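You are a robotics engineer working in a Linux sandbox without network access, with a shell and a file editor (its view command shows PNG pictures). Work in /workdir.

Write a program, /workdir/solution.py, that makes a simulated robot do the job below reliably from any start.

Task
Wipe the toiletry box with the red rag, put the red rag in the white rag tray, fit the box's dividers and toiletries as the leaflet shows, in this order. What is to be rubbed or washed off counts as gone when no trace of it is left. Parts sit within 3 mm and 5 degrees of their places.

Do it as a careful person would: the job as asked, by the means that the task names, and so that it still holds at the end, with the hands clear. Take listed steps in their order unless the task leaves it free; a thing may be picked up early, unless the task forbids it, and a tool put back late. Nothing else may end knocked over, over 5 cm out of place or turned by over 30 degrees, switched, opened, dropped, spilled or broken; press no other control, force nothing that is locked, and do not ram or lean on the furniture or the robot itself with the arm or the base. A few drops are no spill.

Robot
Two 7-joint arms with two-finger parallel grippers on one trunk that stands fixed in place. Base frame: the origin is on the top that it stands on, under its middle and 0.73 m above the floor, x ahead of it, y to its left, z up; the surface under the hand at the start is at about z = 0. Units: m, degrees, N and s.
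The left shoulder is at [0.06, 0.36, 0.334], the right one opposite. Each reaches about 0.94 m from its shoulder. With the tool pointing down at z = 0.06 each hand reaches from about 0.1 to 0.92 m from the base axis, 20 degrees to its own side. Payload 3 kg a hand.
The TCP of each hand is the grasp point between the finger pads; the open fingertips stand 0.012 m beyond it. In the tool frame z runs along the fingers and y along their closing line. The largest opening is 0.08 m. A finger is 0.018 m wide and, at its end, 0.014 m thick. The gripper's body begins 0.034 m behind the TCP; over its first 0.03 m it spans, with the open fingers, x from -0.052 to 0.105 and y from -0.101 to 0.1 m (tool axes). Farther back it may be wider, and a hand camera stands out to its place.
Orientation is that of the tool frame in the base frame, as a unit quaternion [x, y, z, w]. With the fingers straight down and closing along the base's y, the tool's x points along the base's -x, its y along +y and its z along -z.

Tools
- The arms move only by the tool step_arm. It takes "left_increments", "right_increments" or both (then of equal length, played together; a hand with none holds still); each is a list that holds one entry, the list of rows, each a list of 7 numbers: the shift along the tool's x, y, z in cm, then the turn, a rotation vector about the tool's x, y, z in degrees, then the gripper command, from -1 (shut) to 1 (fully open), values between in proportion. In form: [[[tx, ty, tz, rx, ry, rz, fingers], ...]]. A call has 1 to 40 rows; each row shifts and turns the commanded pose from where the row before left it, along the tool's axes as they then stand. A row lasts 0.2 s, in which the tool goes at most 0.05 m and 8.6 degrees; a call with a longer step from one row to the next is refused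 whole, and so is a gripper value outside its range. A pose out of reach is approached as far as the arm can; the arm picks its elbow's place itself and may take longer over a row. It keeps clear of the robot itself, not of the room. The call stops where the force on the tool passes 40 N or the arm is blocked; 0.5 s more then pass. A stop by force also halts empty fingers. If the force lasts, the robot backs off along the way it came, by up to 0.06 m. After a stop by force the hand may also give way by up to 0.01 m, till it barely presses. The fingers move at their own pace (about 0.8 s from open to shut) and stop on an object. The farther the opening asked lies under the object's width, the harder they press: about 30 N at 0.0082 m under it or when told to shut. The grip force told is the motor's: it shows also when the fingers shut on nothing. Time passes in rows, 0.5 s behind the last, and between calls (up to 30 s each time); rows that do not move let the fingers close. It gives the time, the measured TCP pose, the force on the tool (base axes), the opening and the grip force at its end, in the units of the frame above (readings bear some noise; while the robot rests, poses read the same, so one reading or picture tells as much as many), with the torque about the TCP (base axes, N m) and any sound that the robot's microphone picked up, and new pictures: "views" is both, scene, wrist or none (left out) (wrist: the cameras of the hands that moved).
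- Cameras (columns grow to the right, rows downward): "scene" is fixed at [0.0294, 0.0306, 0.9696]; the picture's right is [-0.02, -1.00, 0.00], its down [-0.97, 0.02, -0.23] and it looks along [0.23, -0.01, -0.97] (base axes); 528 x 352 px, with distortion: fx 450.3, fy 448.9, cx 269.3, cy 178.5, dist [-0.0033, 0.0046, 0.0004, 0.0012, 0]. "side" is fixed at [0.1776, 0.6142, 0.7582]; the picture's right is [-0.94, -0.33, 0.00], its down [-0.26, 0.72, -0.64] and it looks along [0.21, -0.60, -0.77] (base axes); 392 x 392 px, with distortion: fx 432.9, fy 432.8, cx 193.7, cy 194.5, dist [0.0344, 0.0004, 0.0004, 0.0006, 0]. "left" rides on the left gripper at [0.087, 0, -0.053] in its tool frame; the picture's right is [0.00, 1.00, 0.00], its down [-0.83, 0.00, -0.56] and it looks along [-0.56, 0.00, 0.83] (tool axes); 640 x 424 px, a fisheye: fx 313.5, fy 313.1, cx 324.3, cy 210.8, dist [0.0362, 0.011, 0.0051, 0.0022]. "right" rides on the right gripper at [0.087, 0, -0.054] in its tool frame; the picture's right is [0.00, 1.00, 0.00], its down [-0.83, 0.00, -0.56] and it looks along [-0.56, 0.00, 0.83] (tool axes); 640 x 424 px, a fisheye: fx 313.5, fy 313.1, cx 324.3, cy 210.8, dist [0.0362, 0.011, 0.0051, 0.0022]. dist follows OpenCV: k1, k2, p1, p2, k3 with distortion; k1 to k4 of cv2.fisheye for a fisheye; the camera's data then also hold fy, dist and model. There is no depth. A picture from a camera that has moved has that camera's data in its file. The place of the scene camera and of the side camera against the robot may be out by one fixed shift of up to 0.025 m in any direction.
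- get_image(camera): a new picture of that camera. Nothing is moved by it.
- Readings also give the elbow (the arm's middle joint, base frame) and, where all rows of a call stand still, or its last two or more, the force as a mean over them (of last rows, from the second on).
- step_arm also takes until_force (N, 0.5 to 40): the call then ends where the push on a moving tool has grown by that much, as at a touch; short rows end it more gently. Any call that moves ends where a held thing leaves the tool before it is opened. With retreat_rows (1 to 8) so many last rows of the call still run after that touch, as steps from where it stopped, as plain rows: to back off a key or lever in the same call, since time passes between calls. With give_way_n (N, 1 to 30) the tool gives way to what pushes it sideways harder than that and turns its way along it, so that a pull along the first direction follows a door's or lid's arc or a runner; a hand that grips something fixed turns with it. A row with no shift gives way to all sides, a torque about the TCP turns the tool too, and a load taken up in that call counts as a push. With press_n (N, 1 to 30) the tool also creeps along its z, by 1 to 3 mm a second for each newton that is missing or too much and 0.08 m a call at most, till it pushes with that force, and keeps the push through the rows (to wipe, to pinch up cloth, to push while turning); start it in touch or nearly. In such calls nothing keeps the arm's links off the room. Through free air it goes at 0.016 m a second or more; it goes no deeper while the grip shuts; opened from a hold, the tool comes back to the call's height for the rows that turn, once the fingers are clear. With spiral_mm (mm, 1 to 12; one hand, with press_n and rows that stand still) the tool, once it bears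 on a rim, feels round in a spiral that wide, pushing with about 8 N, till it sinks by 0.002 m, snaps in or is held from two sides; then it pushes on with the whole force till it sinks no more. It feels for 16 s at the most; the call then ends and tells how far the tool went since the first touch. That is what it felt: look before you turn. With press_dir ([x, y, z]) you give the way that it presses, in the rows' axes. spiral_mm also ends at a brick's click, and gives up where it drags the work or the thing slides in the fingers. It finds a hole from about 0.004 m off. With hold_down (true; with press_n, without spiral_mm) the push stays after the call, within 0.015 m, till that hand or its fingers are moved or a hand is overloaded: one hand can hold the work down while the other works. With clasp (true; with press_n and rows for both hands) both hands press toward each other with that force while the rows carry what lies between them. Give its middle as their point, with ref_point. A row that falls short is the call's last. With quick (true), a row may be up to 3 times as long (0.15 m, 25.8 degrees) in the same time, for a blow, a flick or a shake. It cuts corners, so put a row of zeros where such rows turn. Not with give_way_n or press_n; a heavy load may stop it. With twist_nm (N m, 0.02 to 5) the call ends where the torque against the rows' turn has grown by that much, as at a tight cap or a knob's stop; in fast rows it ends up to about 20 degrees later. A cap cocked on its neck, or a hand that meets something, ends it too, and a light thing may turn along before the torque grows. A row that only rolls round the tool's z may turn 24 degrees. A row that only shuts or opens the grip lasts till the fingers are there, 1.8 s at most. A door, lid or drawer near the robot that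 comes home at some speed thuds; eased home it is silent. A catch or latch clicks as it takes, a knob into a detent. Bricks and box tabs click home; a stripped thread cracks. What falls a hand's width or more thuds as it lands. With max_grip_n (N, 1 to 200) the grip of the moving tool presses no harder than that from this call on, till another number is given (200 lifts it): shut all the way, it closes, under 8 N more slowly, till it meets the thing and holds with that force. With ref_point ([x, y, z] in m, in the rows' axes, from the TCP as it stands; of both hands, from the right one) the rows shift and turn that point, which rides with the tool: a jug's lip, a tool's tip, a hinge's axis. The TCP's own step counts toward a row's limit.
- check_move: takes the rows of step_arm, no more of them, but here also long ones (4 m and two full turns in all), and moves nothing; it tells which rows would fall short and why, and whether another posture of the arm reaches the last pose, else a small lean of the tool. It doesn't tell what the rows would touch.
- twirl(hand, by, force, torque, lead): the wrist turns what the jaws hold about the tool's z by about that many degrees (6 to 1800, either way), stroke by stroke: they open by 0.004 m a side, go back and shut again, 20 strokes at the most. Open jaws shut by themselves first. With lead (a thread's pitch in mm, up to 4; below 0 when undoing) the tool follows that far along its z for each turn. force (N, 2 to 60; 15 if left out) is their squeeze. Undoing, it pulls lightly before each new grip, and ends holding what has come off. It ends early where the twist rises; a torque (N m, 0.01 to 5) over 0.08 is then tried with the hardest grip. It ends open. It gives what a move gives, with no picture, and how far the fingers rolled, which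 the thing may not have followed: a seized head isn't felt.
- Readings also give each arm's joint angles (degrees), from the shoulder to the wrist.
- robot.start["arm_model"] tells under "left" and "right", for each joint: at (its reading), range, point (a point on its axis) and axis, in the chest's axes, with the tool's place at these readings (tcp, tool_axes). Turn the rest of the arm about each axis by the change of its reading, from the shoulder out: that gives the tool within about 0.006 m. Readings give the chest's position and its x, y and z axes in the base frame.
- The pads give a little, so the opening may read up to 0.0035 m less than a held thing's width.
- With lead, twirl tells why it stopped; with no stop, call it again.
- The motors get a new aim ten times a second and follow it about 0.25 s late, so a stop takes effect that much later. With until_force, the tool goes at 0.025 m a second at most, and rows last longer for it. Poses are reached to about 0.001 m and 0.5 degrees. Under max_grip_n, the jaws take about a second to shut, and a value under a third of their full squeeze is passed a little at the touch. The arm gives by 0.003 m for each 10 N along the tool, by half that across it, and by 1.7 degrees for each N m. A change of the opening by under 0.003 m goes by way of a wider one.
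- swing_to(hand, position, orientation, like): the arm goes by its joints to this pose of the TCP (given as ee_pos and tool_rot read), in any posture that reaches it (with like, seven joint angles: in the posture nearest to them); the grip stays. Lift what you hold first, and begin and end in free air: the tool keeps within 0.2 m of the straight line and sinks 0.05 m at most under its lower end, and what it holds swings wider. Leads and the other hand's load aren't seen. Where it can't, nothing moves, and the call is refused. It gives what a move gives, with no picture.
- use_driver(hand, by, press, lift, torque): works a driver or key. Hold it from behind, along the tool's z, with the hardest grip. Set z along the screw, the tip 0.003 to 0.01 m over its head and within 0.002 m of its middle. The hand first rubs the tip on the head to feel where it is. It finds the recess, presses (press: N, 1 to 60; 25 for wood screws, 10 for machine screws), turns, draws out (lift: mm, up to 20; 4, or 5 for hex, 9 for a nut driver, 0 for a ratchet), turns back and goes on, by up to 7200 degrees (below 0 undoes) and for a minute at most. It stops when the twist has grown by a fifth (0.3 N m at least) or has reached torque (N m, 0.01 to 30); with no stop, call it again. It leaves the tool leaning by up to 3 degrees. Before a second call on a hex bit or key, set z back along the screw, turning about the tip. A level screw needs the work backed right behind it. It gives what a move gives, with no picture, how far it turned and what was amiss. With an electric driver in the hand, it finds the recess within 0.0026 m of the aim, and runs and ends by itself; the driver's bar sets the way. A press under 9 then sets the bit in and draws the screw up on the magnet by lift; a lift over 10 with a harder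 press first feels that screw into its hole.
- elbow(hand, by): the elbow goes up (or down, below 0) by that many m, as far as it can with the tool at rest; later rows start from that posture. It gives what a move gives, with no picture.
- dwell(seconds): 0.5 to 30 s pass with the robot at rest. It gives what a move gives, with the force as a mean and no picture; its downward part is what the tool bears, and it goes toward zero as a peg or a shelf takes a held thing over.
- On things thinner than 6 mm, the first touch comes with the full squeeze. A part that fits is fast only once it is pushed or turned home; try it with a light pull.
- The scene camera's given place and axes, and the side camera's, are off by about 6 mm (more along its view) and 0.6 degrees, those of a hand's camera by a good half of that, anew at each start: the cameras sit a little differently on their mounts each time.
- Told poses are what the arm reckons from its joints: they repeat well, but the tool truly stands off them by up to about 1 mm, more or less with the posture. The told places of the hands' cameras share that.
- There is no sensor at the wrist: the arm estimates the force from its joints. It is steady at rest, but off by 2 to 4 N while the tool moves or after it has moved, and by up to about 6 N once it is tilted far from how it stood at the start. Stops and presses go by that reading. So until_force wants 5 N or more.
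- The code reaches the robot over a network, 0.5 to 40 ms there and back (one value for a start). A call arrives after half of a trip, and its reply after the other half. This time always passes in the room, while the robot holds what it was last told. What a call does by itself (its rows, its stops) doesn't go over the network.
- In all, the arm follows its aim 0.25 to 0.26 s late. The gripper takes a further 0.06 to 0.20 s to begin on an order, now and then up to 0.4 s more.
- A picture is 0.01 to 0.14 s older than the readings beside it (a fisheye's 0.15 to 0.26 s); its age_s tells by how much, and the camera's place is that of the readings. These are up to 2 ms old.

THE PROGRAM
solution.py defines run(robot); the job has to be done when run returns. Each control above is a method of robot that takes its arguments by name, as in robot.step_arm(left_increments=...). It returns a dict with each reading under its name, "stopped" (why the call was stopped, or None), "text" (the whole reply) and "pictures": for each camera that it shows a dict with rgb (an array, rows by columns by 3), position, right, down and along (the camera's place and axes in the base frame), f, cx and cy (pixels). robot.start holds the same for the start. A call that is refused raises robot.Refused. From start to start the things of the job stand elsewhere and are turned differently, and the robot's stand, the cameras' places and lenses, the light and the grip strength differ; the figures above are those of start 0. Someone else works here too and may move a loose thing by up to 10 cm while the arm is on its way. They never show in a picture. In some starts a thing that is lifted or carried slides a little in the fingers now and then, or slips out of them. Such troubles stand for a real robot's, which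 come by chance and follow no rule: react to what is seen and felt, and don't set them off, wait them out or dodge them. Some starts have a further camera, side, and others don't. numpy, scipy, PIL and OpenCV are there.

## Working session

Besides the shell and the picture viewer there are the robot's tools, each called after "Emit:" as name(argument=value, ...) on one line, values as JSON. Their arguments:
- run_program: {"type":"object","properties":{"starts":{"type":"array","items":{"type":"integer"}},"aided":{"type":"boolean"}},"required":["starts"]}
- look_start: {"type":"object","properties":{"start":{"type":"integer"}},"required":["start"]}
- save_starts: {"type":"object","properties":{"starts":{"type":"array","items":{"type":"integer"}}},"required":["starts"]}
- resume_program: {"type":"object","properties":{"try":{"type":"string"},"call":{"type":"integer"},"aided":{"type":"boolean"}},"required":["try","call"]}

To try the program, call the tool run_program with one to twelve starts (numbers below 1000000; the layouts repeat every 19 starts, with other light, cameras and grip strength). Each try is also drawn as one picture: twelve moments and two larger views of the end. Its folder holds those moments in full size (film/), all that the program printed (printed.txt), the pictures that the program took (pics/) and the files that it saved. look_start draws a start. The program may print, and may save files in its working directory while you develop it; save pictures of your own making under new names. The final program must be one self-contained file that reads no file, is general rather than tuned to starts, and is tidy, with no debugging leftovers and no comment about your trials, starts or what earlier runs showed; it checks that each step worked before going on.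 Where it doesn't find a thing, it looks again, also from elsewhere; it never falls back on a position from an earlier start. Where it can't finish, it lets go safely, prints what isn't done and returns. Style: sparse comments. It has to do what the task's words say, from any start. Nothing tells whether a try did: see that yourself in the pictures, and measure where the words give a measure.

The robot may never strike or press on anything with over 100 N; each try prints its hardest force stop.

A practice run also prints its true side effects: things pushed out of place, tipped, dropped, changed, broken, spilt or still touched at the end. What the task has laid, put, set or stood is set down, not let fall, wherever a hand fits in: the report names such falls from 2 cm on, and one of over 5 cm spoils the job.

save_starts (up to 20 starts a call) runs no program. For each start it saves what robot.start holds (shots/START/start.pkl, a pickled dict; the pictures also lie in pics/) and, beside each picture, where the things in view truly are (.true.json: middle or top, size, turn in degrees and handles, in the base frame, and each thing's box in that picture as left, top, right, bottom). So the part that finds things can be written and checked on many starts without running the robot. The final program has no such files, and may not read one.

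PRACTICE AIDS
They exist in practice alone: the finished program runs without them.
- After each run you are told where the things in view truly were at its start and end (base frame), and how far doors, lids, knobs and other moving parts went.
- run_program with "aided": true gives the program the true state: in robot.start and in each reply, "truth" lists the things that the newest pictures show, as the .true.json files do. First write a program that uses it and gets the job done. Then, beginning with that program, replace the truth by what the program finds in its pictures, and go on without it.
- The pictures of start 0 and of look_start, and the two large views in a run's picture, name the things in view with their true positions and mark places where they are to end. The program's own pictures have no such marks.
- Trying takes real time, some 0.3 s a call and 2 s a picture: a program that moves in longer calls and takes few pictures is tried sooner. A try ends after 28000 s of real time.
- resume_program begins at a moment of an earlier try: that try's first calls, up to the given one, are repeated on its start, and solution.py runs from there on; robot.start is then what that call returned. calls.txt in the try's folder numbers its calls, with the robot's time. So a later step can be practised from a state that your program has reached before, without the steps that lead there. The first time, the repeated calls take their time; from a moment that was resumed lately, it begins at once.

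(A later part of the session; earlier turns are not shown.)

```bash
cd /workdir; cat src/f_find.py src/g_scene.py src/h_hands.py
```

```text
class Grid:
    def __init__(self, low, high, pitch):
        self.pitch = pitch
        lines = [np.arange(a, b, pitch) for a, b in zip(low, high)]
        self.points = np.stack([*np.meshgrid(*lines, indexing='ij'), np.zeros([len(v) for v in lines])], -1)

    def view(self, shots, likeness, height):
        """The mean likeness of a level plane, over the pictures that show each spot."""
        total, count = 0, 0.05
        for shot in shots:
            pixels = shot.project(self.points + Z * height)
            seen = shot.pick(shot.open, pixels)
            total, count = total + seen * shot.pick(shot.likeness(likeness), pixels), count + seen
        return np.float32(total / count)

    def kernel(self, points, yaw):
        cells = points[:, :2] @ turn(yaw)[:2, :2].T / self.pitch
        half = int(abs(cells).max()) + 2
        kernel = np.zeros((2 * half + 1, 2 * half + 1), np.float32)
        base = np.floor(cells).astype(int)
        for corner in ((0, 0), (0, 1), (1, 0), (1, 1)):
            np.add.at(kernel, tuple((base + corner + half).T), (1 - abs(cells - base - corner)).prod(1))
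        return kernel / len(points)


TABLE = Grid([-0.04, -0.5], [0.66, 0.6], 0.003)


def candidates(thing, shots, allowed, lift=0.0, count=4):
    """The best places for the thing's pattern, as (score, position, yaw)."""
    pattern = thing.pattern()
    views = {key: TABLE.view(shots, key[0], key[1] + lift) for key in {layer[:2] for layer in pattern}}
    scores = np.array([sum(weight * cv2.filter2D(views[likeness, height], -1, TABLE.kernel(points, yaw))
                           for likeness, height, points, weight in pattern) for yaw in thing.yaws])
    best, found = np.where(allowed, scores.max(0), -1), []
    while len(found) < count and best.max() > thing.least_score:
        cell = np.unravel_index(best.argmax(), best.shape)
        point = TABLE.points[cell]
        found.append((best[cell], point + Z * (thing.foot + lift), thing.yaws[scores[:, cell[0], cell[1]].argmax()]))
        best[np.linalg.norm(TABLE.points - point, axis=-1) < 0.025] = -1
    return found


def observe(thing, shot, reach, others):
    """Finds the thing's edges within so many pixels of where they should be.

    Gives the model points, the pixels, the edge normals and the number of points that should show.
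    """
    parts = [e for e in thing.edges(thing.local(shot.origin), reach < 3.5) if len(e[0])]
    model, tangent, inward = (np.vstack([e[i] for e in parts]) for i in range(3))
    channels = np.concatenate([[e[3]] * len(e[0]) for e in parts])
    points = thing.world(model)
    pixels = shot.project(points)
    along = unit(shot.project(thing.world(model + 1e-4 * tangent)) - pixels)
    normal = along[:, ::-1] * [1, -1]
    normal *= np.sign(((shot.project(thing.world(model + 1e-4 * inward)) - pixels) * normal).sum(1))[:, None]
    shown = shot.sees(points)
    for other in [*others, *([thing] if isinstance(thing, Box) else [])]:
        shown &= ~other.hides(points, shot.origin)

    steps = np.arange(-reach - 1, reach + 1.01, 0.25)
    patch = (pixels[:, None, None] + normal[:, None, None] * steps[:, None, None]
             + along[:, None, None] * np.array([[-1.5], [0], [1.5]]))
    profile = np.zeros(patch.shape[:2])
    for name in set(channels):
        profile[channels == name] = shot.pick(shot.channel(name), patch[channels == name], cv2.INTER_CUBIC).mean(-1)
    slope, steps, rows = profile[:, 4:] - profile[:, :-4], steps[2:-2], np.arange(len(model))
    slope = np.where((channels == 'any')[:, None], abs(slope), slope)
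    k = (slope * np.exp(-0.5 * (steps / reach) ** 2))[:, 1:-1].argmax(1) + 1
    for _ in range(3):
        here = slope[rows, k]
        k = np.clip(k + (slope[rows, k + 1] > here) - (slope[rows, k - 1] > here), 1, len(steps) - 2)
    before, peak, after = slope[rows, k - 1], slope[rows, k], slope[rows, k + 1]
    offset = steps[k] + 0.25 * np.clip(0.5 * (before - after) / np.minimum(before - 2 * peak + after, -1e-6), -1, 1)
    good = shown & (peak > np.maximum(2.5, 0.05 * profile[rows, k + 2])) & (abs(offset) < reach)
    # Bright things look a little larger than they are.
    return model[good], (pixels + normal * (offset[:, None] + 0.2))[good], normal[good], shown.sum()


def misfit(thing, shot, seen):
    model, pixels, normal, _ = seen
    return ((shot.project(thing.world(model)) - pixels) * normal).sum(1)


def descend(residuals, x, scale):
    """Robust Gauss-Newton steps; x has a prior of zero mean and unit spread."""
    base = residuals(x)
    jac = np.stack([(residuals(x + 1e-3 * e) - base) / 1e-3 for e in np.eye(len(x))], -1)
    step = np.zeros(len(x))
    for _ in range(6):
        weight = 1 / (1 + ((base + jac @ step) / scale) ** 2) / 0.6 ** 2
        step = -np.linalg.solve(jac.T * weight @ jac + np.eye(len(x)), jac.T * weight @ base + x)
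    return x + step


def spread(x=0.0, y=0.0, z=0.0, roll=0.0, pitch=0.0, yaw=0.0):
    return np.array([x, y, z, *np.radians([roll, pitch, yaw])])


def fit(thing, shots, freedom, reaches=(6, 4, 2.5, 1.5, 1.5), others=(), pivot=np.zeros(3)):
    """Moves the thing onto its edges. Gives the share of them that agree, and their number."""
    centre, rotation, free = thing.world(pivot), thing.rotation, np.flatnonzero(freedom)

    def residuals(x):
        change = np.zeros(6)
        change[free] = x * freedom[free]
        thing.rotation = rotation @ Rotation.from_rotvec(change[3:]).as_matrix()
        thing.position = centre + rotation @ change[:3] - thing.rotation @ pivot
        return np.concatenate([misfit(thing, shot, s) for shot, s in zip(shots, seen)])

    x = np.zeros(len(free))
    for reach in reaches:
        seen = [observe(thing, shot, reach, others) for shot in shots]
        x = descend(residuals, x, reach / 4)
        errors = residuals(x)
    agree = int((abs(errors) < 0.8).sum())
    return agree / max(1, sum(s[3] for s in seen)), agree


def calibrate(box, shots, others=()):
    """Finds how the hand cameras sit on their mounts from several views of the box."""
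    arms = list({shot.arm.side: shot.arm for shot in shots}.values())
    position, yaw = box.position.copy(), box.yaw
    mount, play = spread(0.003, 0.003, 0.004, 0.4, 0.4, 0.4), spread(0.0005, 0.0005, 0.0005, 0.08, 0.08, 0.08)

    def residuals(x):
        box.put(position + x[:3] * [0.02, 0.02, 0.0006], yaw + 5 * x[3])
        values = x[4:].reshape(-1, 6)
        for arm, value in zip(arms, values):
            arm.mount = value * mount
        for shot, value in zip(shots, values[len(arms):]):
            shot.place(value * play)
        return np.concatenate([misfit(box, shot, s) for shot, s in zip(shots, seen)])

    x = np.zeros(4 + 6 * (len(arms) + len(shots)))
    for shot in shots:
        shot.arm.mount = np.zeros(6)
        shot.place()
    for reach in (10, 7, 5, 4, 2.5, 1.5, 1.5):
        seen = [observe(box, shot, reach, others) for shot in shots]
        x = descend(residuals, x, reach / 4)
        residuals(x)
    return [(abs(misfit(box, shot, s)) < 0.8).sum() / max(s[3], 1) for shot, s in zip(shots, seen)]



DUSTY_FLOOR = Grid([-0.0755, -0.0375], [0.076, 0.038], 0.001).points + Z * Box.FLOOR


def speckle(box, shot):
    """The fine pattern on the box's floor, without the wood's grain, which runs lengthwise."""
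    light = np.log(shot.sample(shot.channel('any'), box.world(DUSTY_FLOOR)) + 4)
    return np.clip(ndimage.gaussian_filter(light, 0.7) - ndimage.gaussian_filter(light, (2.5, 0.7)), -0.03, 0.03)

class Clutter:
    """How high unknown things can be, given where the bare table has been seen."""
    PITCH, LEVELS = 0.01, 29

    def __init__(self):
        self.grid = Grid([-0.1, -0.75], [0.72, 0.7], self.PITCH).points
        self.heights = (np.arange(self.LEVELS) + 0.3) * self.PITCH
        self.voxels = self.grid[:, :, None] + self.heights[:, None] * Z
        self.solid = np.ones(self.voxels.shape[:3], bool)
        self.solid[self.grid[:, 0, 0] < 0.45, :, 17:] = False
        self.solid[(self.grid[:, :, 0] < 0.155) & (abs(self.grid[:, :, 1]) < 0.5)] = False
        self.field = None

    def carve(self, shot):
        bare = cv2.erode(np.uint8(shot.likeness('table') * shot.open), np.ones((4, 4), np.uint8))
        self.solid[self.solid] = shot.sample(bare, self.voxels[self.solid]) < 0.5
        self.field = None

    def vacate(self, prisms):
        self.solid[distance(self.grid, prisms) < 0.013] = False
        self.field = None

    def shape(self):
        x = self.grid[:, :, 0]
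        ground = ndimage.binary_opening(self.solid[:, :, 0], np.ones((2, 2)))
        standing = np.cumprod(self.solid, 2).astype(bool) & ground[:, :, None]
        # Toward the wall stand leaflets, which are hollow and lean back.
        front = np.where(ground & (x > 0.45), x, 9).min(0)
        leaning = self.solid & (self.heights < (1.8 * (x - front) + 0.035)[:, :, None])
        return np.where((x > 0.45)[:, :, None], leaning, standing)

    def distance(self, points):
        if self.field is None:
            solid = np.pad(self.shape(), ((0, 0), (0, 0), (0, 6)))
            self.field = (ndimage.distance_transform_edt(~solid) - ndimage.distance_transform_edt(solid)
                          + np.where(solid, 0.5, -0.5)) * self.PITCH
        cells = (points - self.voxels[0, 0, 0]) / self.PITCH
        return ndimage.map_coordinates(self.field, np.moveaxis(cells, -1, 0), order=1, mode='nearest')


class Rag:
    name = 'rag'
    HANGING = tube(0.07, -0.1, -0.04, 0.03)

    def __init__(self):
        self.position = self.cells = None

    def find(self, shots):
        red = TABLE.view(shots, 'red', 0.015) > 0.35
        red = ndimage.binary_opening(ndimage.binary_fill_holes(ndimage.binary_closing(red, np.ones((6, 6)))),
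                                     np.ones((4, 4)))
        labels, count = ndimage.label(red)
        areas = ndimage.sum(red, labels, range(1, count + 1)) * TABLE.pitch ** 2
        if count == 0 or areas.max() < 0.002:
            return False
        mask = labels == areas.argmax() + 1
        self.cells, self.depth = TABLE.points[mask], ndimage.distance_transform_edt(mask)[mask] * TABLE.pitch
        self.position = self.cells.mean(0)
        return True

    def prisms(self):
        return [prism(cell, 0, 0, 0, 0.03, 0.012) for cell in self.cells[::23]]


class Scene:
    def __init__(self):
        self.box, self.tray, self.rag = Box('toiletry box'), Tray('rag tray'), Rag()
        self.long = Divider('long divider', 0.211)
        self.shorts = [Divider('first short divider', 0.131), Divider('second short divider', 0.131)]
        self.toiletries = [Balm('balm pot'), Lotion('lotion bottle'), Toner('toner bottle')]
        self.parts = [*self.shorts, self.long, *self.toiletries]
        self.clutter, self.dust = Clutter(), None
        # Where the fitted parts sit, in the box's frame.
        self.fitted = {}

    def solids(self, *skip):
        return [t for t in (self.box, self.tray, *self.parts) if t.position is not None and t not in skip]

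    def gap(self, points, skip=()):
        prisms = [p for thing in self.solids(*skip) for p in thing.prisms()]
        return np.minimum.reduce([distance(points, prisms), distance(points, FIXTURES),
                                  self.clutter.distance(points), points[..., 2] + 0.012])

    def clearance(self, poses, opening, skip=()):
        return self.gap(carried(poses, np.vstack([HAND_BODY, finger_points(opening)])), skip).min(1)

    def in_view(self, thing, shot):
        points = thing.world(thing.surface())
        return shot.sees(points[points[:, 2] > points[:, 2].max() - 0.02]).mean() > 0.9

    def follow_box(self):
        for part, (position, rotation) in self.fitted.items():
            part.position, part.rotation = self.box.world(position), self.box.rotation @ rotation

    def refine(self, thing, shots, error=0.006):
        """Fits the thing from where it is believed to be, and tells how well it fits."""
        nearest = min(np.linalg.norm(shot.origin - thing.position - Z * thing.blocks[-1][1][2]) for shot in shots)
        reaches = np.maximum(np.array([1, 0.6, 0.35, 0, 0]) * min(error * 315 / nearest, 16), [4, 4, 2.5, 1.5, 1.5])
        freedom = spread(0.01, 0.01, 0.0008, yaw=0 if thing.is_round else 10)
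        if thing is self.box:
            freedom = spread(0.01, 0.01, 0.0012, 0.15, 0.15, 10)
        elif isinstance(thing, Divider) and nearest < 0.14:
            freedom[0] = 0
        others = [t for t in self.solids(thing, self.tray) if not (thing in self.fitted and isinstance(t, Divider)
                                                                   and isinstance(thing, Divider))]
        share, count = fit(thing, shots, freedom, reaches, others)
        return share * min(1, count / (90 if thing is self.box else 22))

    def confirm(self, thing, shots, good=0.45):
        """Whether the thing still stands where it is believed to; if so, its place is made more exact."""
        before = thing.position, thing.rotation
        if self.refine(thing, shots) > good and np.linalg.norm(thing.position - before[0]) < 0.007:
            return self.found(thing)
        thing.position, thing.rotation = before
        return False

    def locate(self, thing, shots, within=np.inf):
        """Finds a thing that stands on the table, first where it was and then all around."""
        if thing is self.rag:
            return thing.find(shots) and self.found(thing)
        if thing.position is not None and thing is not self.tray and self.confirm(thing, shots, 0.62):
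            return True
        before = thing.position, thing.rotation
        good = 0.55 if isinstance(thing, (Box, Divider)) else 0.5
        taken = [prism(t.position, t.yaw, t.L, t.W, 1) if t is self.box else p
                 for t in self.solids(thing, self.tray) for p in t.prisms()[:1]
                 if t is self.box or type(t) is type(thing)]
        allowed = distance(TABLE.points, taken) > 0.012
        if before[0] is not None:
            allowed &= np.linalg.norm(TABLE.points - before[0], axis=-1) < within
        ranked = []
        for score, position, yaw in candidates(thing, shots, allowed):
            if thing is self.tray:
                thing.put(position, yaw)
                return self.found(thing)
            for start in thing.yaws if isinstance(thing, Toner) else [yaw]:
                thing.put(position, start)
                quality = self.refine(thing, shots)
                if quality > good:
                    ranked.append((score + quality, thing.position, thing.rotation))
        thing.position, thing.rotation = max(ranked, key=lambda r: r[0])[1:] if ranked else before
        return bool(ranked) and self.found(thing)

    def found(self, thing):
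        footprint = [prism(thing.position, thing.yaw, Box.L, Box.W, 1)] if thing is self.box else thing.prisms()
        if isinstance(thing, Divider):
            footprint.append(prism(thing.position, thing.yaw, 0.05, 0.02, 1))
        self.clutter.vacate(footprint)
        if thing is self.box:
            self.follow_box()
        return True


class Trouble(Exception):
    """A step went wrong in a way that another try may mend."""


def camera_at(point, yaw, pitch):
    pose = pose_at(point, yaw, pitch)
    return shifted(pose, -axes(pose) @ CAMERA)


def at_height(pose, z):
    return shifted(pose, Z * (z - pose[..., 2:3]))


class Hands:
    """Moves the arms clear of the scene, and looks at it."""
    PARK = {'left': pose_at([0.38, 0.5, 0.36], 10, 15), 'right': pose_at([0.34, -0.58, 0.36], -25, 15)}

    def __init__(self, robot):
        self.robot, self.scene = robot, Scene()
        self.left, self.right = self.arms = Arm(robot, 'left'), Arm(robot, 'right')
        self.active = None

    def other(self, arm):
        return self.left if arm is self.right else self.right

    def holder(self):
        return next((arm for arm in self.arms if arm.load), None)

    def snap(self, arm):
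        shot = Shot(self.robot.get_image(camera=arm.side)['pictures'][arm.side], arm)
        self.scene.clutter.carve(shot)
        return shot

    def rating(self, arm, poses, opening, skip=(), rise=0.09, least=0.003):
        """Above zero for poses that the arm can take and leave upward; more is better."""
        margin = np.minimum(arm.joints(poses)[1], arm.joints(shifted(poses, Z * rise))[1])
        gap = np.full(len(poses), -1.0)
        if (margin > 0).any():
            gap[margin > 0] = self.scene.clearance(poses[margin > 0], opening, skip)
        return np.where(gap > least, 4 * np.sqrt(1000 * gap.clip(0, 0.015)) + 2 * np.sqrt(margin.clip(0, 16)), -1000)

    def room(self, arm, poses):
        gap = self.scene.clearance(poses, max(arm.opening, arm.width), [arm.load])
        if arm.load is self.scene.rag:
            gap = np.minimum(gap, self.scene.gap(poses[:, None, :3] + Rag.HANGING).min(1))
        elif arm.load:
            points = (arm.load.world(arm.load.surface()) - arm.position) @ arm.rotation
            gap = np.minimum(gap, self.scene.gap(carried(poses, points) - Z * arm.load.SAG, [arm.load]).min(1))
        return gap

    def route(self, arm, goal):
        start = arm.pose
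        need = min(0.016, *self.room(arm, shifted(np.array([start, goal]), Z * 0.4)) - 0.001)
        slack = min(0, *arm.joints([start, goal])[1]) - 1
        hub = np.array([0.36, 0.02 * arm.sign])
        for detour in (False, True):
            refusals = 0
            for height in np.arange(min(start[2], goal[2]), 0.44, 0.02):
                a, b = at_height(start, max(height, start[2])), at_height(goal, max(height, goal[2]))
                across = [a, np.r_[hub, a[2:]], np.r_[hub, b[2:]], b] if detour else [a, b]
                if self.room(arm, np.vstack([a, between(across, 0.02, 10)])).min() < need:
                    continue
                if arm.joints(between([start, *across, goal], 0.03, 15))[1].min() < slack:
                    continue
                if arm.can_follow([*across, goal]):
                    return [*across, goal]
                refusals += 1
                if refusals == 3:
                    break

    def go(self, arm, goal):
        """Up, across and down again, as low as is safe."""
        if self.active not in (arm, None):
            self.park(self.active)
        self.active = arm
        goal = arm.unwound(goal)
        way = self.route(arm, goal)
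        if way is None:
            raise Trouble('no clear way for the arm')
        self.run(arm, *way, step=0.025 if arm.load else 0.04, rest=1)
        if np.linalg.norm(arm.position - goal[:3]) > 0.01:
            raise Trouble('the arm fell short')

    def run(self, arm, *way, **options):
        """Moves with the load in mind, and tells whether a touch ended the move."""
        load = arm.load if isinstance(arm.load, Thing) else None
        if load:
            position, rotation = (load.position - arm.position) @ arm.rotation, arm.rotation.T @ load.rotation
        stopped = arm.move(*way, **options)
        if load:
            load.position, load.rotation = arm.position + arm.rotation @ position, arm.rotation @ rotation
        self.check_load(arm)
        if stopped and 'until_force' not in options and 'press_n' not in options:
            raise Trouble(stopped)
        return bool(stopped)

    def check_load(self, arm):
        if arm.load and arm.width < (0.001 if arm.load is self.scene.rag else 0.0025):
            load, arm.load = arm.load, None
            raise Trouble(f'the {load.name} slipped out')

    def lower(self, arm, pose, force=10):
        """Goes down to the pose until something resists, and tells how far above it that was."""
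        for _ in range(3):
            height = arm.position[2]
            if not self.run(arm, pose, until_force=force) or arm.position[2] > height - 0.003:
                break
            if arm.position[2] < pose[2] + 0.004:
                break
        return arm.position[2] - pose[2]

    def back_off(self):
        """Takes the working hand straight up, with its load if it has one."""
        arm = self.active
        if arm and arm.position[2] < 0.19:
            if not arm.load and arm.opening < arm.width - 0.001:
                arm.set_fingers(arm.width + 0.014)
            with suppress(Trouble):
                self.run(arm, at_height(arm.pose, 0.2), step=0.015)

    def park(self, arm):
        self.go(arm, self.PARK[arm.side])
        if abs(arm.read('joint angles')[2]) > 25 and not arm.load:
            arm.lift_elbow()
        self.active = None

    def look_at(self, arm, point, height, yaw=None):
        """Takes a picture from above the point, with the hand turned to about that yaw."""
        yaw = arm.angles[0] if yaw is None else yaw
        poses, costs = [], []
        for pitch in (34, 22, 10):
            for turned in range(-180, 180, 15):
                for rise in (0, 0.05):
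                    back = turn(yaw + turned) @ X * (height - point[2]) * np.tan(np.radians(34 - pitch)) * 0.6
                    poses.append(camera_at([*(point - back)[:2], height + rise], yaw + turned, pitch))
                    costs.append(0.12 * abs(turned) + 0.3 * (34 - pitch) + 60 * rise)
        poses = arm.unwound(poses)
        ratings = self.rating(arm, poses, 0.08, [arm.load], rise=0)
        ratings[self.room(arm, poses) < 0.02] = -1000
        for k in np.argsort(costs - ratings)[:5]:
            if ratings[k] > 0:
                try:
                    self.go(arm, poses[k])
                    return self.snap(arm)
                except Trouble:
                    continue
        raise Trouble('no place to look from')
```

```bash
cd /workdir; cat src/i_watch.py src/j_wipe.py src/l_run.py
```

```text
class Watch(Hands):
    """Keeps the scene up to date."""

    def get_ready(self):
        for arm in self.arms:
            arm.move(at_height(arm.pose, 0.38))
        self.park(self.left)
        for attempt in range(4):
            shots = self.survey(attempt)
            for _, position, yaw in candidates(self.scene.box, shots, True, count=1):
                self.scene.box.put(position, yaw)
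                if self.calibrate(shots):
                    return self.take_stock(shots)
        raise Failure('the toiletry box is not to be found')

    def survey(self, attempt=0):
        shots = []
        for arm, point in ((self.right, [0.36, -0.22, 0.45]), (self.right, [0.3, 0.02, 0.42]),
                           (self.left, [0.36, 0.36, 0.45])):
            away = [[0, 0, 0], [0.06, -0.08, -0.02], [0.03, 0.09, -0.02], [0.1, 0, 0]][attempt % 4]
            self.go(arm, camera_at(np.add(point, away), 0, CAMERA_PITCH))
            shots.append(self.snap(arm))
        return shots

    def calibrate(self, shots):
        box, views = self.scene.box, []
        for arm in self.arms:
            for side in (-1, 1):
                views.append(self.look_at(arm, box.position, 0.27, arm.azimuth(box.position) + 65 * side * arm.sign))
        agreement = calibrate(box, shots + views)
        shots += views
        self.scene.dust = np.mean([speckle(box, view) * view.sees(box.world(DUSTY_FLOOR)) for view in views], 0)
        return min(agreement[-4:]) > 0.55

    def take_stock(self, shots):
        scene = self.scene
        for thing in (scene.box, scene.tray, scene.rag, scene.long, *scene.shorts, *scene.toiletries):
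            if not scene.locate(thing, shots):
                self.search(thing)

    def search(self, thing):
        for attempt in range(4):
            if self.scene.locate(thing, self.survey(attempt)):
                return
        raise Failure(f'the {thing.name} is not to be found')

    def find(self, arm, thing, yaw=None):
        """Looks where the thing was last seen, and farther if need be. Minds its neighbours too.

        Gives the picture, if the thing was found in it.
        """
        scene = self.scene
        shots = [self.look_at(arm, thing.position, 0.3, yaw)]
        if not scene.locate(thing, shots, 0.15):
            return self.search(thing)
        for other in scene.solids(thing, scene.tray, *scene.fitted):
            if np.linalg.norm(other.position - thing.position) < 0.25 and scene.in_view(other, shots[0]):
                scene.locate(other, shots, 0.15)
        return shots[0]

    def look_around(self, thing):
        """Views from several sides show how far unknown things near it really reach."""
        arm = max(self.arms, key=lambda a: -abs(np.linalg.norm(thing.position[:2] - a.shoulder[:2]) - 0.48))
        outward = Y * np.sign(thing.position[1])
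        for offset in (0.05 * outward + 0.13 * X, 0.04 * outward, 0.05 * outward - 0.08 * X):
            with suppress(Trouble):
                self.look_at(arm, thing.position + offset, 0.33)


class Wiping:
    OPENING, PRESS, LEVEL = 0.064, 5.5, 0.023

    def __init__(self, watch, mover):
        self.watch, self.mover, self.scene = watch, mover, watch.scene

    def best(self, arm, poses, costs, opening, skip=(), rise=0.16):
        poses = arm.unwound(poses)
        ratings = self.watch.rating(arm, poses, opening, [self.scene.rag, *skip], rise) - costs
        return poses[ratings.argmax()], ratings.max()

    def pinch_pose(self, arm):
        rag = self.scene.rag
        point = rag.cells[(rag.depth - 0.6 * np.linalg.norm(rag.cells - rag.position, axis=1)).argmax()]
        poses = np.array([pose_at(point + Z * 0.02, yaw, pitch) for yaw in range(0, 360, 15) for pitch in (0, 12, 22, 32)])
        return self.best(arm, poses, 0.15 * abs(poses[:, 4] - 12), self.OPENING)

    def laying_pose(self, arm):
        tray = self.scene.tray
        poses = np.array([pose_at(tray.position + Z * 0.04, tray.yaw + yaw, pitch, roll) for yaw in range(0, 360, 15)
                          for pitch in (0, 15, 30) for roll in (0, -20, 20)])
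        costs = 0.1 * poses[:, 4] + 0.15 * abs(poses[:, 5]) + 0.1 * abs(wrap(poses[:, 3] - tray.yaw, 180))
        return self.best(arm, poses, costs, 0.04, [tray])

    def strokes(self, arm, skip=()):
        """The rating and the poses of a round: twice to both ends of each lane, as far as there is room."""
        box, best = self.scene.box, (-1000, None)
        # How far out, and how much the outer end of the palm is raised.
        ends = (0.062, 0), (0.056, 0), (0.06, 10), (0.06, 20), (0.05, 0), (0.05, 20), (0.043, 0), (0.043, 20)
        for side, pitch, lanes in ((1, 10, (0, -0.02, 0.02)), (-1, 0, (0, -0.02, 0.012))):
            def pose(x, y, roll=0):
                lift = 0.014 * abs(np.sin(np.radians(roll)))
                return pose_at(box.world([x, y, self.LEVEL + lift]), box.yaw - 90 * side, pitch, roll * side)

            rating = self.watch.rating(arm, arm.unwound([pose(0, 0)]), 0.004, [box, *skip], 0.14)[0]
            way = []
            for y in lanes:
                way.append(pose(0, y))
                for sign in (1, -1):
                    poses = arm.unwound([pose(sign * x, y, sign * roll) for x, roll in ends])
                    free = self.watch.rating(arm, poses, 0.004, [box, *skip], 0, 0.0025) > 0
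                    rating -= free.argmax() if free.any() else 1000
                    x, roll = sign * np.array(ends[free.argmax()])
                    way += [pose(x, y, roll), pose(0.55 * x, y, 0.55 * roll), pose(x, y, roll), pose(0, y)]
            if rating > best[0]:
                best = rating, arm.unwound(way + way[:1])
        return best

    def choose_arm(self):
        def rating(arm, skip=()):
            return min(self.pinch_pose(arm)[1], self.laying_pose(arm)[1]) + self.strokes(arm, skip)[0]

        self.mover.clear_way(lambda skip: max(rating(arm, skip) for arm in self.watch.arms) > -500, self.scene.box)
        return max(self.watch.arms, key=lambda arm: rating(arm) + 2 * arm.sign)

    def take_rag(self, arm):
        watch, rag = self.watch, self.scene.rag
        watch.find(arm, rag, self.pinch_pose(arm)[0][3])
        pose, rating = self.pinch_pose(arm)
        if rating < -500:
            raise Trouble('the rag is out of reach')
        arm.opening = self.OPENING
        watch.go(arm, at_height(pose, 0.045))
        watch.run(arm, at_height(arm.pose, 0.004), until_force=6)
        arm.opening = 0.0
        arm.rest(7, press_n=4, press_dir=(-Z @ arm.rotation).tolist())
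        watch.run(arm, at_height(arm.pose, 0.17), step=0.02, rest=1)
        if arm.width < 0.0012:
            raise Trouble('the fingers did not get the rag')
        arm.load = rag

    def rub(self, arm):
        watch = self.watch
        rating, way = self.strokes(arm)
        if rating < -500:
            raise Trouble('no room for wiping')
        watch.go(arm, at_height(way[0], 0.16))
        if watch.lower(arm, at_height(arm.pose, 0.04)) > 0.004:
            raise Trouble('the hand met something above the floor of the box')
        watch.run(arm, at_height(arm.pose, 0.014), until_force=6)
        for part in np.array_split(way, 4):
            watch.run(arm, *shifted(part, Z * (arm.position[2] - self.LEVEL)), step=0.02, press_n=self.PRESS,
                      press_dir=(-Z @ arm.rotation).tolist())
        watch.run(arm, at_height(arm.pose, 0.17), step=0.025)

    def dust_left(self, arm):
        """The most dust in any part of the floor, as a share of what was there at first."""
        box = self.scene.box
        for turned in (90, -90, 0):
            shot = self.watch.find(arm, box, box.yaw + turned)
            if shot and shot.sees(box.world(DUSTY_FLOOR)).all():
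                before, now = (v.reshape(4, 38, 2, 38) for v in (self.scene.dust, speckle(box, shot)))
                return ((before * now).sum((1, 3)) / (before * before).sum((1, 3))).max()
        raise Trouble('the floor of the box cannot be seen')

    def wipe(self):
        watch = self.watch
        arm = watch.holder() or self.choose_arm()
        if not arm.load:
            self.take_rag(arm)
            watch.find(watch.other(arm), self.scene.box)
        # A round after the last one that shows dust takes off what is too faint to see.
        was_clean = False
        for _ in range(7):
            self.rub(arm)
            clean = self.dust_left(watch.other(arm)) < 0.2
            if clean and was_clean:
                return
            was_clean = clean
        raise Failure('dust is left in the box')

    def is_stowed(self, arm):
        scene = self.scene
        shot = self.watch.find(arm, scene.tray, scene.tray.yaw + 90)
        if not (shot and scene.locate(scene.rag, [shot])):
            self.watch.search(scene.rag)
        return (abs(scene.tray.local(scene.rag.cells)[:, :2]) < [0.088, 0.068]).all(1).mean() > 0.97

    def stow(self):
        watch, scene = self.watch, self.scene
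        arm = watch.holder()
        if not arm:
            arm = max(watch.arms, key=lambda a: min(self.pinch_pose(a)[1], self.laying_pose(a)[1]))
            self.take_rag(arm)
        watch.find(watch.other(arm), scene.tray)
        pose, rating = self.laying_pose(arm)
        if rating < -500:
            raise Trouble('the rag tray is out of reach')
        watch.go(arm, at_height(pose, 0.14))
        watch.lower(arm, at_height(pose, 0.03))
        arm.load = None
        arm.set_fingers(0.04)
        watch.run(arm, at_height(arm.pose, 0.15), step=0.02)
        if not self.is_stowed(arm):
            raise Trouble('the rag is not wholly in its tray')


class Job:
    def __init__(self, robot):
        self.watch = Watch(robot)
        self.scene, self.mover = self.watch.scene, Mover(self.watch)
        self.wiping, self.fitting = Wiping(self.watch, self.mover), Fitting(self.watch, self.mover)
        self.steps = [('look the table over', self.watch.get_ready), ('wipe the box', self.wiping.wipe),
                      ('put the rag in its tray', self.wiping.stow),
                      *((f'fit the {part.name}', partial(self.fitting.fit, part)) for part in self.scene.parts)]

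    def attempt(self, step):
        for _ in range(6):
            try:
                return step()
            except Trouble as trouble:
                print(f'Trying again: {trouble}')
                self.watch.back_off()
        raise Failure('too many tries')

    def do(self):
        while self.steps:
            self.attempt(self.steps[0][1])
            del self.steps[0]

    def withdraw(self):
        self.watch.back_off()
        if self.watch.active:
            self.watch.park(self.watch.active)


def run(robot):
    job = Job(robot)
    try:
        job.do()
    except (Failure, robot.Refused) as reason:
        print(f'Stopped: {reason}. Not done:', '; '.join(name for name, _ in job.steps))
    job.withdraw()
```

```bash
cd /workdir; cat src/k_fit.py; cat exp_dbg.py exp_a.py; ls runs | tail -20
```

```text
def pose_for(arm, position, rotation):
    """The pose that brings the arm's load to that place."""
    change = rotation @ arm.load.rotation.T
    angles = Rotation.from_matrix(change @ arm.rotation * [-1, 1, -1]).as_euler('ZYX', degrees=True)
    return arm.unwound(np.r_[position + change @ (arm.position - arm.load.position), angles])


class Mover:
    """Picks parts up and sets them down."""
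    SPARE = 0.018

    def __init__(self, watch):
        self.watch, self.scene = watch, watch.scene

    def plan(self, part, position, yaw, skip=()):
        """The best arm, grip and pose for taking the part to that place, if there are any."""
        turns, skip = np.arange(0, 360, part.symmetry), [part, *skip]
        best, choice = -500, None
        for arm in self.watch.arms:
            for width, grips in groupby(part.grips(), lambda grip: grip.width):
                grips = list(grips)
                takes = arm.unwound([g.pose(part.position, part.yaw + k) for g in grips for k in turns])
                leaves = arm.unwound([g.pose(position + Z * part.drop, yaw + k) for g in grips for k in turns])
                take = self.watch.rating(arm, takes, width + self.SPARE, skip).reshape(len(grips), -1)
                leave = self.watch.rating(arm, leaves, width + 0.012, skip, least=0.001).reshape(len(grips), -1)
                total = take + (leave.max(1) + [g.merit for g in grips])[:, None] + 2 * (arm is self.watch.active)
                if total.max() > best:
                    best, choice = total.max(), (arm, grips[total.argmax() // len(turns)], takes[total.argmax()])
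        return choice

    def blockers(self, feasible, keep=None):
        loose = [t for t in self.scene.toiletries if t not in self.scene.fitted and t is not keep]
        return next((skip for n in (1, 2, 3) for skip in combinations(loose, n) if feasible(skip)), ())

    def clear_way(self, feasible, thing):
        """Makes room for work at the thing: by a closer look, or by setting toiletries aside."""
        if feasible(()):
            return
        self.watch.look_around(thing)
        for _ in range(4):
            if feasible(()):
                return
            movable = [*self.blockers(feasible, thing), *([thing] if thing in self.scene.toiletries else [])]
            if not any(self.set_aside(other) for other in movable):
                break
        raise Trouble(f'no room for the hand at the {thing.name}')

    def free_spots(self, thing):
        scene = self.scene
        spots = Grid([0.16, -0.3], [0.48, 0.4], 0.02).points.reshape(-1, 3)
        room = np.minimum(scene.gap(spots + Z * 0.03, [thing]), distance(spots, scene.rag.prisms()))
        slack = distance(spots, [prism(scene.box.position, scene.box.yaw, Box.L + 0.04, Box.W + 0.01, 1)], 1) - 0.06
        for other in scene.parts:
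            if other is not thing and other not in scene.fitted:
                apart = 0.15 if isinstance(other, Divider) else 0.1
                slack = np.minimum(slack, np.linalg.norm(spots - other.position, axis=1) - apart)
        for arm in self.watch.arms:
            slack = np.minimum(slack, np.linalg.norm(spots[:, :2] - arm.shoulder[:2], axis=1) - 0.3)
        away = np.linalg.norm(spots - thing.position, axis=1)
        usable = (room > thing.width / 2 + 0.014) & (slack > -0.04) & (away > 0.04)
        return spots[usable][np.argsort((away - 10 * np.minimum(slack, 0.01))[usable])]

    def set_aside(self, thing):
        for spot in self.free_spots(thing)[:40:4]:
            if self.plan(thing, spot, thing.yaw):
                arm = self.pick(thing, lambda: (spot, thing.yaw))
                self.set_down(arm, self.carry(arm, spot, thing.yaw, 0.03))
                return True
        return False

    def pick(self, part, target):
        watch, scene = self.watch, self.scene

        def plan():
            self.clear_way(lambda skip: self.plan(part, *target(), skip), part)
            return self.plan(part, *target())

        arm, grip, pose = plan()
        watch.find(arm, part, pose[3])
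        for _ in range(3):
            arm, grip, pose = plan()
            before, yaw = part.position, part.yaw
            arm.opening = grip.width + self.SPARE
            watch.go(arm, at_height(pose, part.position[2] + part.height + 0.03))
            if scene.confirm(part, [watch.snap(arm)]):
                break
            watch.find(arm, part, pose[3])
        else:
            raise Trouble(f'the {part.name} is not where it was')
        turned = 0 if part.is_round else wrap(part.yaw - yaw, part.symmetry)
        self.grasp(arm, part, grip, pose_at(part.position + turn(turned) @ (pose[:3] - before), pose[3] + turned, *pose[4:]))
        return arm

    def grasp(self, arm, part, grip, pose):
        watch = self.watch
        watch.run(arm, shifted(pose, Z * 0.03), step=0.02)
        if watch.run(arm, pose, until_force=12):
            raise Trouble(f'the hand met something at the {part.name}')
        arm.settle(pose)
        arm.set_fingers(0)
        if not -0.0045 < arm.width - grip.width < 0.002:
            raise Trouble(f'the fingers did not get the {part.name}')
        across = arm.rotation[:, 1]
        part.position = part.position - across * (across @ (part.position - arm.position))
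        if grip.width == part.width and not part.is_round:
            part.put(part.position, part.yaw + wrap(heading(across) - 90 - part.yaw, part.symmetry))
        arm.load, self.first_look = part, watch.snap(arm)
        self.scene.fitted.pop(part, None)
        if not isinstance(part, Divider):
            fit(part, [self.first_look], spread(0.002, 0.0006), (6, 4, 2.5, 1.5))
        watch.run(arm, shifted(arm.pose, Z * 0.025), step=0.008)

    def has_slid(self, arm, shot):
        return False

    def carry(self, arm, position, yaw, above):
        """Brings the load above its place, and gives the way that it is to be turned there."""
        part = arm.load
        rotations = [turn(yaw + k) for k in range(0, 360, part.symmetry)]
        poses = np.array([pose_for(arm, position + Z * part.drop, rotation) for rotation in rotations])
        ratings = self.watch.rating(arm, poses, arm.width + 0.014, [part], least=-0.002)
        ratings -= 0.02 * abs(poses[:, 3] - arm.angles[0])
        for k in np.argsort(-ratings)[:4]:
            if ratings[k] > -500:
                try:
                    self.watch.go(arm, shifted(poses[k], Z * above))
                    return position, rotations[k]
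                except Trouble:
                    if not arm.load:
                        raise
        raise Trouble(f'no way to carry the {part.name}')

    def set_down(self, arm, place):
        watch, part = self.watch, arm.load
        pose = pose_for(arm, *place)
        if watch.lower(arm, shifted(pose, Z * 0.005), 8) > 0.03:
            raise Trouble(f'the {part.name} met something on its way down')
        if arm.position[2] < pose[2] + 0.0065:
            arm.settle(shifted(pose, Z * 0.004), 0.0005)
            watch.run(arm, shifted(pose, -Z * 0.003), step=0.002, until_force=6)
        part.put(*place[:1], heading(place[1][:, 0]))
        self.let_go(arm)

    def let_go(self, arm):
        part, arm.load = arm.load, None
        arm.set_fingers(arm.width + 0.014)
        self.watch.run(arm, at_height(arm.pose, part.position[2] + part.height + 0.03), step=0.02)

    def room_for_divider(self, arm):
        """Places on the table where the held divider can stand and be taken up again, the best first."""
        scene, part = self.scene, arm.load
        spots = Grid([0.12, -0.45], [0.55, 0.45], 0.02).points.reshape(-1, 3)
        outline = shell([-part.reach - 0.02, 0, 0.015], [part.reach + 0.02, 0, 0.015], 0.02)
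        places = []
        for yaw in range(0, 360, 15):
            points = spots[:, None] + outline @ turn(yaw).T
            room = np.minimum(scene.gap(points, [part]), distance(points, scene.rag.prisms())).min(1)
            places += [(spot, yaw, gap) for spot, gap in zip(spots, room) if gap > 0.018]
        poses = np.array([pose_for(arm, spot, turn(yaw)) for spot, yaw, _ in places]).reshape(-1, 6)
        ratings = self.watch.rating(arm, shifted(poses, -Z * 0.008), 0.03, [part], least=0.008)
        ratings += [300 * gap - 20 * np.linalg.norm(spot - scene.box.position) for spot, _, gap in places]
        return [(places[k][0], places[k][1], poses[k]) for k in np.argsort(-ratings)[:5] if ratings[k] > -500]

    def stand_on_table(self, arm):
        """Levels a divider that has slid in the fingers on the table, and leaves it there for a new grip."""
        watch, part = self.watch, arm.load
        for spot, yaw, pose in self.room_for_divider(arm):
            with suppress(Trouble):
                watch.go(arm, shifted(pose, Z * 0.1))
                break
        else:
            raise Trouble(f'no room to put the {part.name} down')
        arm.move(at_height(pose, 0.026), until_force=16, max_grip_n=6)
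        part.foot = 0.0
        part.put(spot, yaw)
        arm.rest(1, max_grip_n=200)
        self.let_go(arm)


class Fitting:
    # From the leaflet: each part's place and turn in the box's frame.
    SLOTS = [([Box.SLOT_X, 0, Box.FLOOR], 90), ([-Box.SLOT_X, 0, Box.FLOOR], 90), ([0, 0, Box.FLOOR], 0)]
    CELLS = [([0, -0.033, Box.FLOOR], 0), ([0.0702, 0.033, Box.FLOOR], 0), ([-0.0702, 0.033, Box.FLOOR], 0)]

    def __init__(self, watch, mover):
        self.watch, self.mover, self.scene = watch, mover, watch.scene
        self.places = dict(zip(self.scene.parts, self.SLOTS + self.CELLS))

    def target(self, part):
        position, yaw = self.places[part]
        return self.scene.box.world(position), self.scene.box.yaw + yaw

    def place(self, part):
        """The part's place, turned the way nearest to how the part stands."""
        box, (position, yaw) = self.scene.box, self.places[part]
        now = part.yaw - box.yaw
        return box.world(position), box.rotation @ turn(now + wrap(yaw - now, part.symmetry))

    def sight(self, arm):
        """Measures the box from close by, and checks that a held divider has kept its seat."""
        scene, shot = self.scene, self.watch.snap(arm)
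        if isinstance(arm.load, Divider) and self.mover.has_slid(arm, shot):
            name = arm.load.name
            self.watch.back_off()
            self.mover.stand_on_table(arm)
            raise Trouble(f'the {name} slid in the fingers')
        return scene.confirm(scene.box, [shot], 0.5)

    def bring(self, arm, above):
        """Takes the load to just above its place."""
        watch, part, box = self.watch, arm.load, self.scene.box
        for _ in range(3):
            self.mover.carry(arm, *self.target(part), 0.15)
            if self.sight(arm):
                aside = -0.003 * box.rotation[:, 1] * isinstance(part, Divider)
                if watch.lower(arm, shifted(pose_for(arm, *self.place(part)), Z * above + aside)) > 0.004:
                    raise Trouble(f'the {part.name} met something on its way down')
                if self.sight(arm):
                    return
            watch.find(arm, box)
        raise Trouble('the box is not where it was')

    def feel_in(self, arm, sweep):
        """Sweeps the lower end of the tilted divider into its slot, and then the other end.

        The sweeps go by position: a steady push on one end would turn the divider in the fingers.
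        """
        watch, part = self.watch, arm.load
        position, rotation = self.place(part)
        # At the tall wall there is no room for a lower end, which leans outward.
        upper_end = self.scene.box.rotation[:, 1] if part.is_short else arm.position - part.position
        sign = -np.sign(rotation[:, 0] @ upper_end) or 1

        def pose(*millimetres):
            along, first_up, second_up, first_aside, second_aside = np.array([*millimetres, 0, 0][:5]) / 1000
            slope = sign * np.array([first_aside - second_aside, second_up - first_up]) / (2 * part.reach)
            shift = [sign * along, (first_aside + second_aside) / 2, Box.RIM - Box.FLOOR + (first_up + second_up) / 2]
            return pose_for(arm, position + rotation @ shift, rotation @ Rotation.from_euler('zy', slope).as_matrix())

        def search(start, end, shares):
            wave = sweep * np.sin(np.arange(1, 37) * np.pi / 6) * np.minimum(1, np.arange(35, -1, -1) / 8)
            watch.run(arm, *[pose(*p, *np.multiply(shares, w)) for p, w in zip(np.linspace(start, end, 36), wave)])

        watch.run(arm, pose(2 * part.is_short, 6, 14), step=0.01)
        watch.run(arm, pose(-1.5, 3, 11), step=0.002)
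        search([-1.5, 2, 10], [-1.5, -4.5, 4], [1, 0])
        along = -1 if part.is_short else 1.2
        if not part.is_short:
            search([-1.5, -4.5, 4], [along, -5.5, 3], [0.7, 0])
        search([along, -5.5, 2], [1.5 * along, -7, -5], [0, 1])
        watch.run(arm, pose(along, -11, -11), step=0.002)
        return pose(along, *[1000 * (part.drop - part.height)] * 2)

    def slide_down(self, arm, goal):
        """Slides the divider down its slots, and rocks it where it sticks."""
        for _ in range(3):
            left = self.watch.lower(arm, goal, 12)
            if left < 0.002:
                return True
            if self.mover.has_slid(arm, self.watch.snap(arm)):
                break
            k = np.arange(1, 25)[:, None]
            rocking = np.sin(k * [0.55, 1.15, 0, 0, 0.8, 0]) * [0.0012, 0.0012, 0, 0, 1.2, 0] * np.minimum(1, (24 - k) / 4)
            self.watch.run(arm, *at_height(goal + rocking, arm.position[2]), press_n=7,
                           press_dir=(-Z @ arm.rotation).tolist())
        return False

    def push_home(self, arm, part):
        """Presses on the divider with the shut fingers, and tells whether it is level with the rim."""
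        below_tcp = -(finger_points(0) @ arm.rotation.T)[:, 2].min()
        flush = pose_at(self.target(part)[0] + Z * (part.height + below_tcp), *arm.angles)
        arm.set_fingers(0)
        self.watch.run(arm, shifted(flush, Z * 0.009), step=0.01)
        self.watch.run(arm, shifted(flush, -Z * 0.005), step=0.002, until_force=10)
        proud = arm.position[2] - flush[2]
        self.watch.run(arm, shifted(flush, Z * 0.03), step=0.02)
        return proud < 0.002

    def insert(self, arm):
        part = arm.load
        for sweep in (2.5, 3.5, 4.5):
            self.bring(arm, 0.085)
            goal = self.feel_in(arm, sweep)
            self.sight(arm)
            if self.slide_down(arm, goal):
                part.put(*self.target(part))
                self.mover.let_go(arm)
                self.note_fitted(part)
                if not self.push_home(arm, part):
                    raise Trouble(f'the {part.name} is not home')
                return
            self.watch.back_off()
        raise Trouble(f'the {part.name} does not go into its slots')

    def note_fitted(self, part):
        box = self.scene.box
        self.scene.fitted[part] = box.local(part.position), box.rotation.T @ part.rotation

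    def error(self, part):
        """How far a part is off its place, as a share of what is allowed."""
        position, rotation = self.place(part)
        turned = 0 if part.is_round else abs(wrap(part.yaw - heading(rotation[:, 0])))
        return max(np.linalg.norm((part.position - position)[:2]) / 0.003, turned / 5)

    def stand(self, arm):
        watch, part = self.watch, arm.load
        self.bring(arm, 0.085)
        self.mover.set_down(arm, self.place(part))
        self.note_fitted(part)
        shots = [watch.look_at(arm, part.position, 0.3)]
        self.scene.locate(self.scene.box, shots, 0.15)
        if not self.scene.confirm(part, shots):
            raise Trouble(f'the {part.name} does not stand in its cell')
        self.note_fitted(part)

    def fit(self, part):
        arm = self.watch.holder() or self.mover.pick(part, lambda: self.target(part))
        self.insert(arm) if isinstance(part, Divider) else self.stand(arm)

import pickle, time, traceback, builtins
np.set_printoptions(suppress=True,linewidth=200,precision=2)
LOG=[]; TXT=[]
def say(*a):
    TXT.append(' '.join(str(x) for x in a))
def print(*a):
    say('PRINT',*a); builtins.print(*a)
def snap(self,arm):
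    import sys
    r=self.robot.get_image(camera=arm.side); pic=r['pictures'][arm.side]
    f=sys._getframe(1); tag=f.f_code.co_name+'<'+f.f_back.f_code.co_name
    sc=self.scene
    LOG.append(dict(name=len(LOG),tag=tag,side=arm.side,pic=pic,truth=r.get('truth'),pose=arm.pose,pos=arm.position,rot=arm.rotation,width=arm.width,mount=arm.mount.copy(),clock=arm.state['clock'],
        load=arm.load.name if arm.load else None,belief={t.name:(t.position.copy(),t.rotation.copy()) for t in sc.solids()}))
    say('t%.0f'%arm.state['clock'],'snap',len(LOG)-1,tag,arm.side,np.round(arm.pose[:3]*1e3,1),np.round(arm.pose[3:],1),'w%.1f'%(arm.width*1e3),
        'HELD '+arm.load.name+' '+cmp(arm.load) if isinstance(arm.load,Thing) else '')
    shot=Shot(pic,arm); self.scene.clutter.carve(shot); return shot
Hands.snap=snap
_play=Arm.play
def play(self,rows,**o):
    s=_play(self,rows,**o)
    snd=[l[:120] for l in self.state['text'].split('\n') if 'sound' in l or 'heard' in l or 'microph' in l]
    if s or o or snd: say('t%.0f'%self.state['clock'],'  play',self.side,len(rows),{k:v for k,v in o.items() if k!='press_dir'},np.round(self.position*1e3,1),'F',self.read('force'),'w%.1f'%(self.width*1e3),(s or '')[:90],*snd)
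    return s
Arm.play=play
def can_follow(self,way):
    poses = between([self.pose, *way], 0.12, 30.0)
    try: reply = self.robot.check_move(**{f'{self.side}_increments': [self.rows(poses)]})
    except self.robot.Refused as e:
        say('   check refused',e); return False
    if f'{self.side} hand would fall short' in reply:
        say('   check',self.side,self.pose.round(2),way[-1].round(2),reply[:260]); return False
    return True
Arm.can_follow=can_follow
def tr(name,near=None):
    c=[t for t in LOG[-1]['truth'] or [] if t['name'] in name and 'centre' in t]
    if near is not None: c.sort(key=lambda t:np.linalg.norm(np.array(t['centre'])-near))
    return c[0] if c else None
def cen(t): return t.world(Z*t.blocks[-1][1][2]/2 if not isinstance(t,Box) else Z*.04)
def cmp(t):
    o=tr(t.name,t.position)
    if o is None: return '-'
    return 'err %s yaw %.1f tilt %s/%.0f'%(np.round((cen(t)-o['centre'])*1e3,1),wrap(t.yaw-o['yaw'],t.symmetry if not t.is_round else 1e-9),o.get('tilt'),np.degrees(np.arccos(min(1,t.rotation[2,2]))))
def logged(cls,name,after=None):
    f=getattr(cls,name)
    def g(self,*a,**k):
        r=f(self,*a,**k); say('    ',name,*[getattr(x,'name','') for x in a],'->',r if isinstance(r,(bool,float,np.bool_,np.floating)) else '',after(self,*a) if after else ''); return r
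    setattr(cls,name,g)
logged(Scene,'confirm',lambda s,t,*a:cmp(t)); logged(Scene,'locate',lambda s,t,*a:cmp(t) if isinstance(t,Thing) and t.position is not None and t is not s.tray else '')
logged(Wiping,'dust_left'); logged(Wiping,'is_stowed'); logged(Fitting,'push_home'); logged(Fitting,'slide_down'); logged(Mover,'stand_on_table'); logged(Mover,'set_aside'); logged(Watch,'look_around')
def off_place(self,arm):
    p=[t for t in self.scene.toiletries if t in self.scene.fitted][-1]; o=tr(p.name); b=tr('toiletry box'); pos=self.scene.box.local(p.position)-self.places[p][0]
    return '%s seen off %s'%(p.name,(pos*1e3).round(1))+(' true off %s'%(((np.array(o['centre'])-b['centre'])@turn(b['yaw'])-self.places[p][0])[:2]*1e3).round(1) if o and b else '')
logged(Fitting,'stand',off_place)
_fit=Fitting.fit
def fit_(self,part):
    say('=====',part.name); return _fit(self,part)
Fitting.fit=fit_
_run=run
def run(robot):
    try: _run(robot)
    except Exception as e:
        say(traceback.format_exc()); builtins.print(repr(e))
    pickle.dump(LOG,open('log.pkl','wb')); open('trace.txt','w').write('\n'.join(TXT)+'\n')
def has_slid(self,arm,shot):
    t=arm.load; o=tr(t.name,t.position)
    return o is not None and (np.linalg.norm(cen(t)-o['centre'])>.0045 or abs(o['tilt']-np.degrees(np.arccos(min(1,t.rotation[2,2]))))>2.6)
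Mover.has_slid=has_slid
013_start5
013_start7
014_start5
015_start5
015_start9
016_start1
016_start15
016_start5
016_start9
017_start1
017_start5
018_start1
018_start5
018_start9
019_start1
019_start2
019_start3
019_start4
019_start5
019_start8
```

```bash
cd /workdir; ls runs/019_start2; tail -30 runs/019_start2/trace.txt | cut -c1-220; grep -n "check" runs/019_start2/calls.txt | head -5
```

```text
calls.txt
film
film.png
log.pkl
pics
printed.txt
solution.py
trace.txt
  File "solution.py", line 1632, in do
    self.attempt(self.steps[0][1])
    ~~~~~~~~~~~~^^^^^^^^^^^^^^^^^^
  File "solution.py", line 1624, in attempt
    return step()
  File "solution.py", line 1705, in fit_
    say('=====',part.name); return _fit(self,part)
                                   ~~~~^^^^^^^^^^^
  File "solution.py", line 1608, in fit
    arm = self.watch.holder() or self.mover.pick(part, lambda: self.target(part))
                                 ~~~~~~~~~~~~~~~^^^^^^^^^^^^^^^^^^^^^^^^^^^^^^^^^
  File "solution.py", line 1370, in pick
    watch.find(arm, part, pose[3])
    ~~~~~~~~~~^^^^^^^^^^^^^^^^^^^^
  File "solution.py", line 1138, in find
    shots = [self.look_at(arm, thing.position, 0.3, yaw)]
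             ~~~~~~~~~~~~^^^^^^^^^^^^^^^^^^^^^^^^^^^^^^^
  File "solution.py", line 1078, in look_at
    self.go(arm, poses[k])
    ~~~~~~~^^^^^^^^^^^^^^^
  File "solution.py", line 1012, in go
    way = self.route(arm, goal)
  File "solution.py", line 1000, in route
    if arm.can_follow([*across, goal]):
       ~~~~~~~~~~~~~~^^^^^^^^^^^^^^^^^
  File "solution.py", line 1680, in can_follow
    say('   check',self.side,self.pose.round(2),way[-1].round(2),reply[:260]); return False
                                                                 ~~~~~^^^^^^
KeyError: slice(None, 260, None)

3:3 2.4 s check_move
5:5 5.4 s check_move
8:8 7.7 s check_move
11:11 10.5 s check_move
13:13 14.9 s check_move
```

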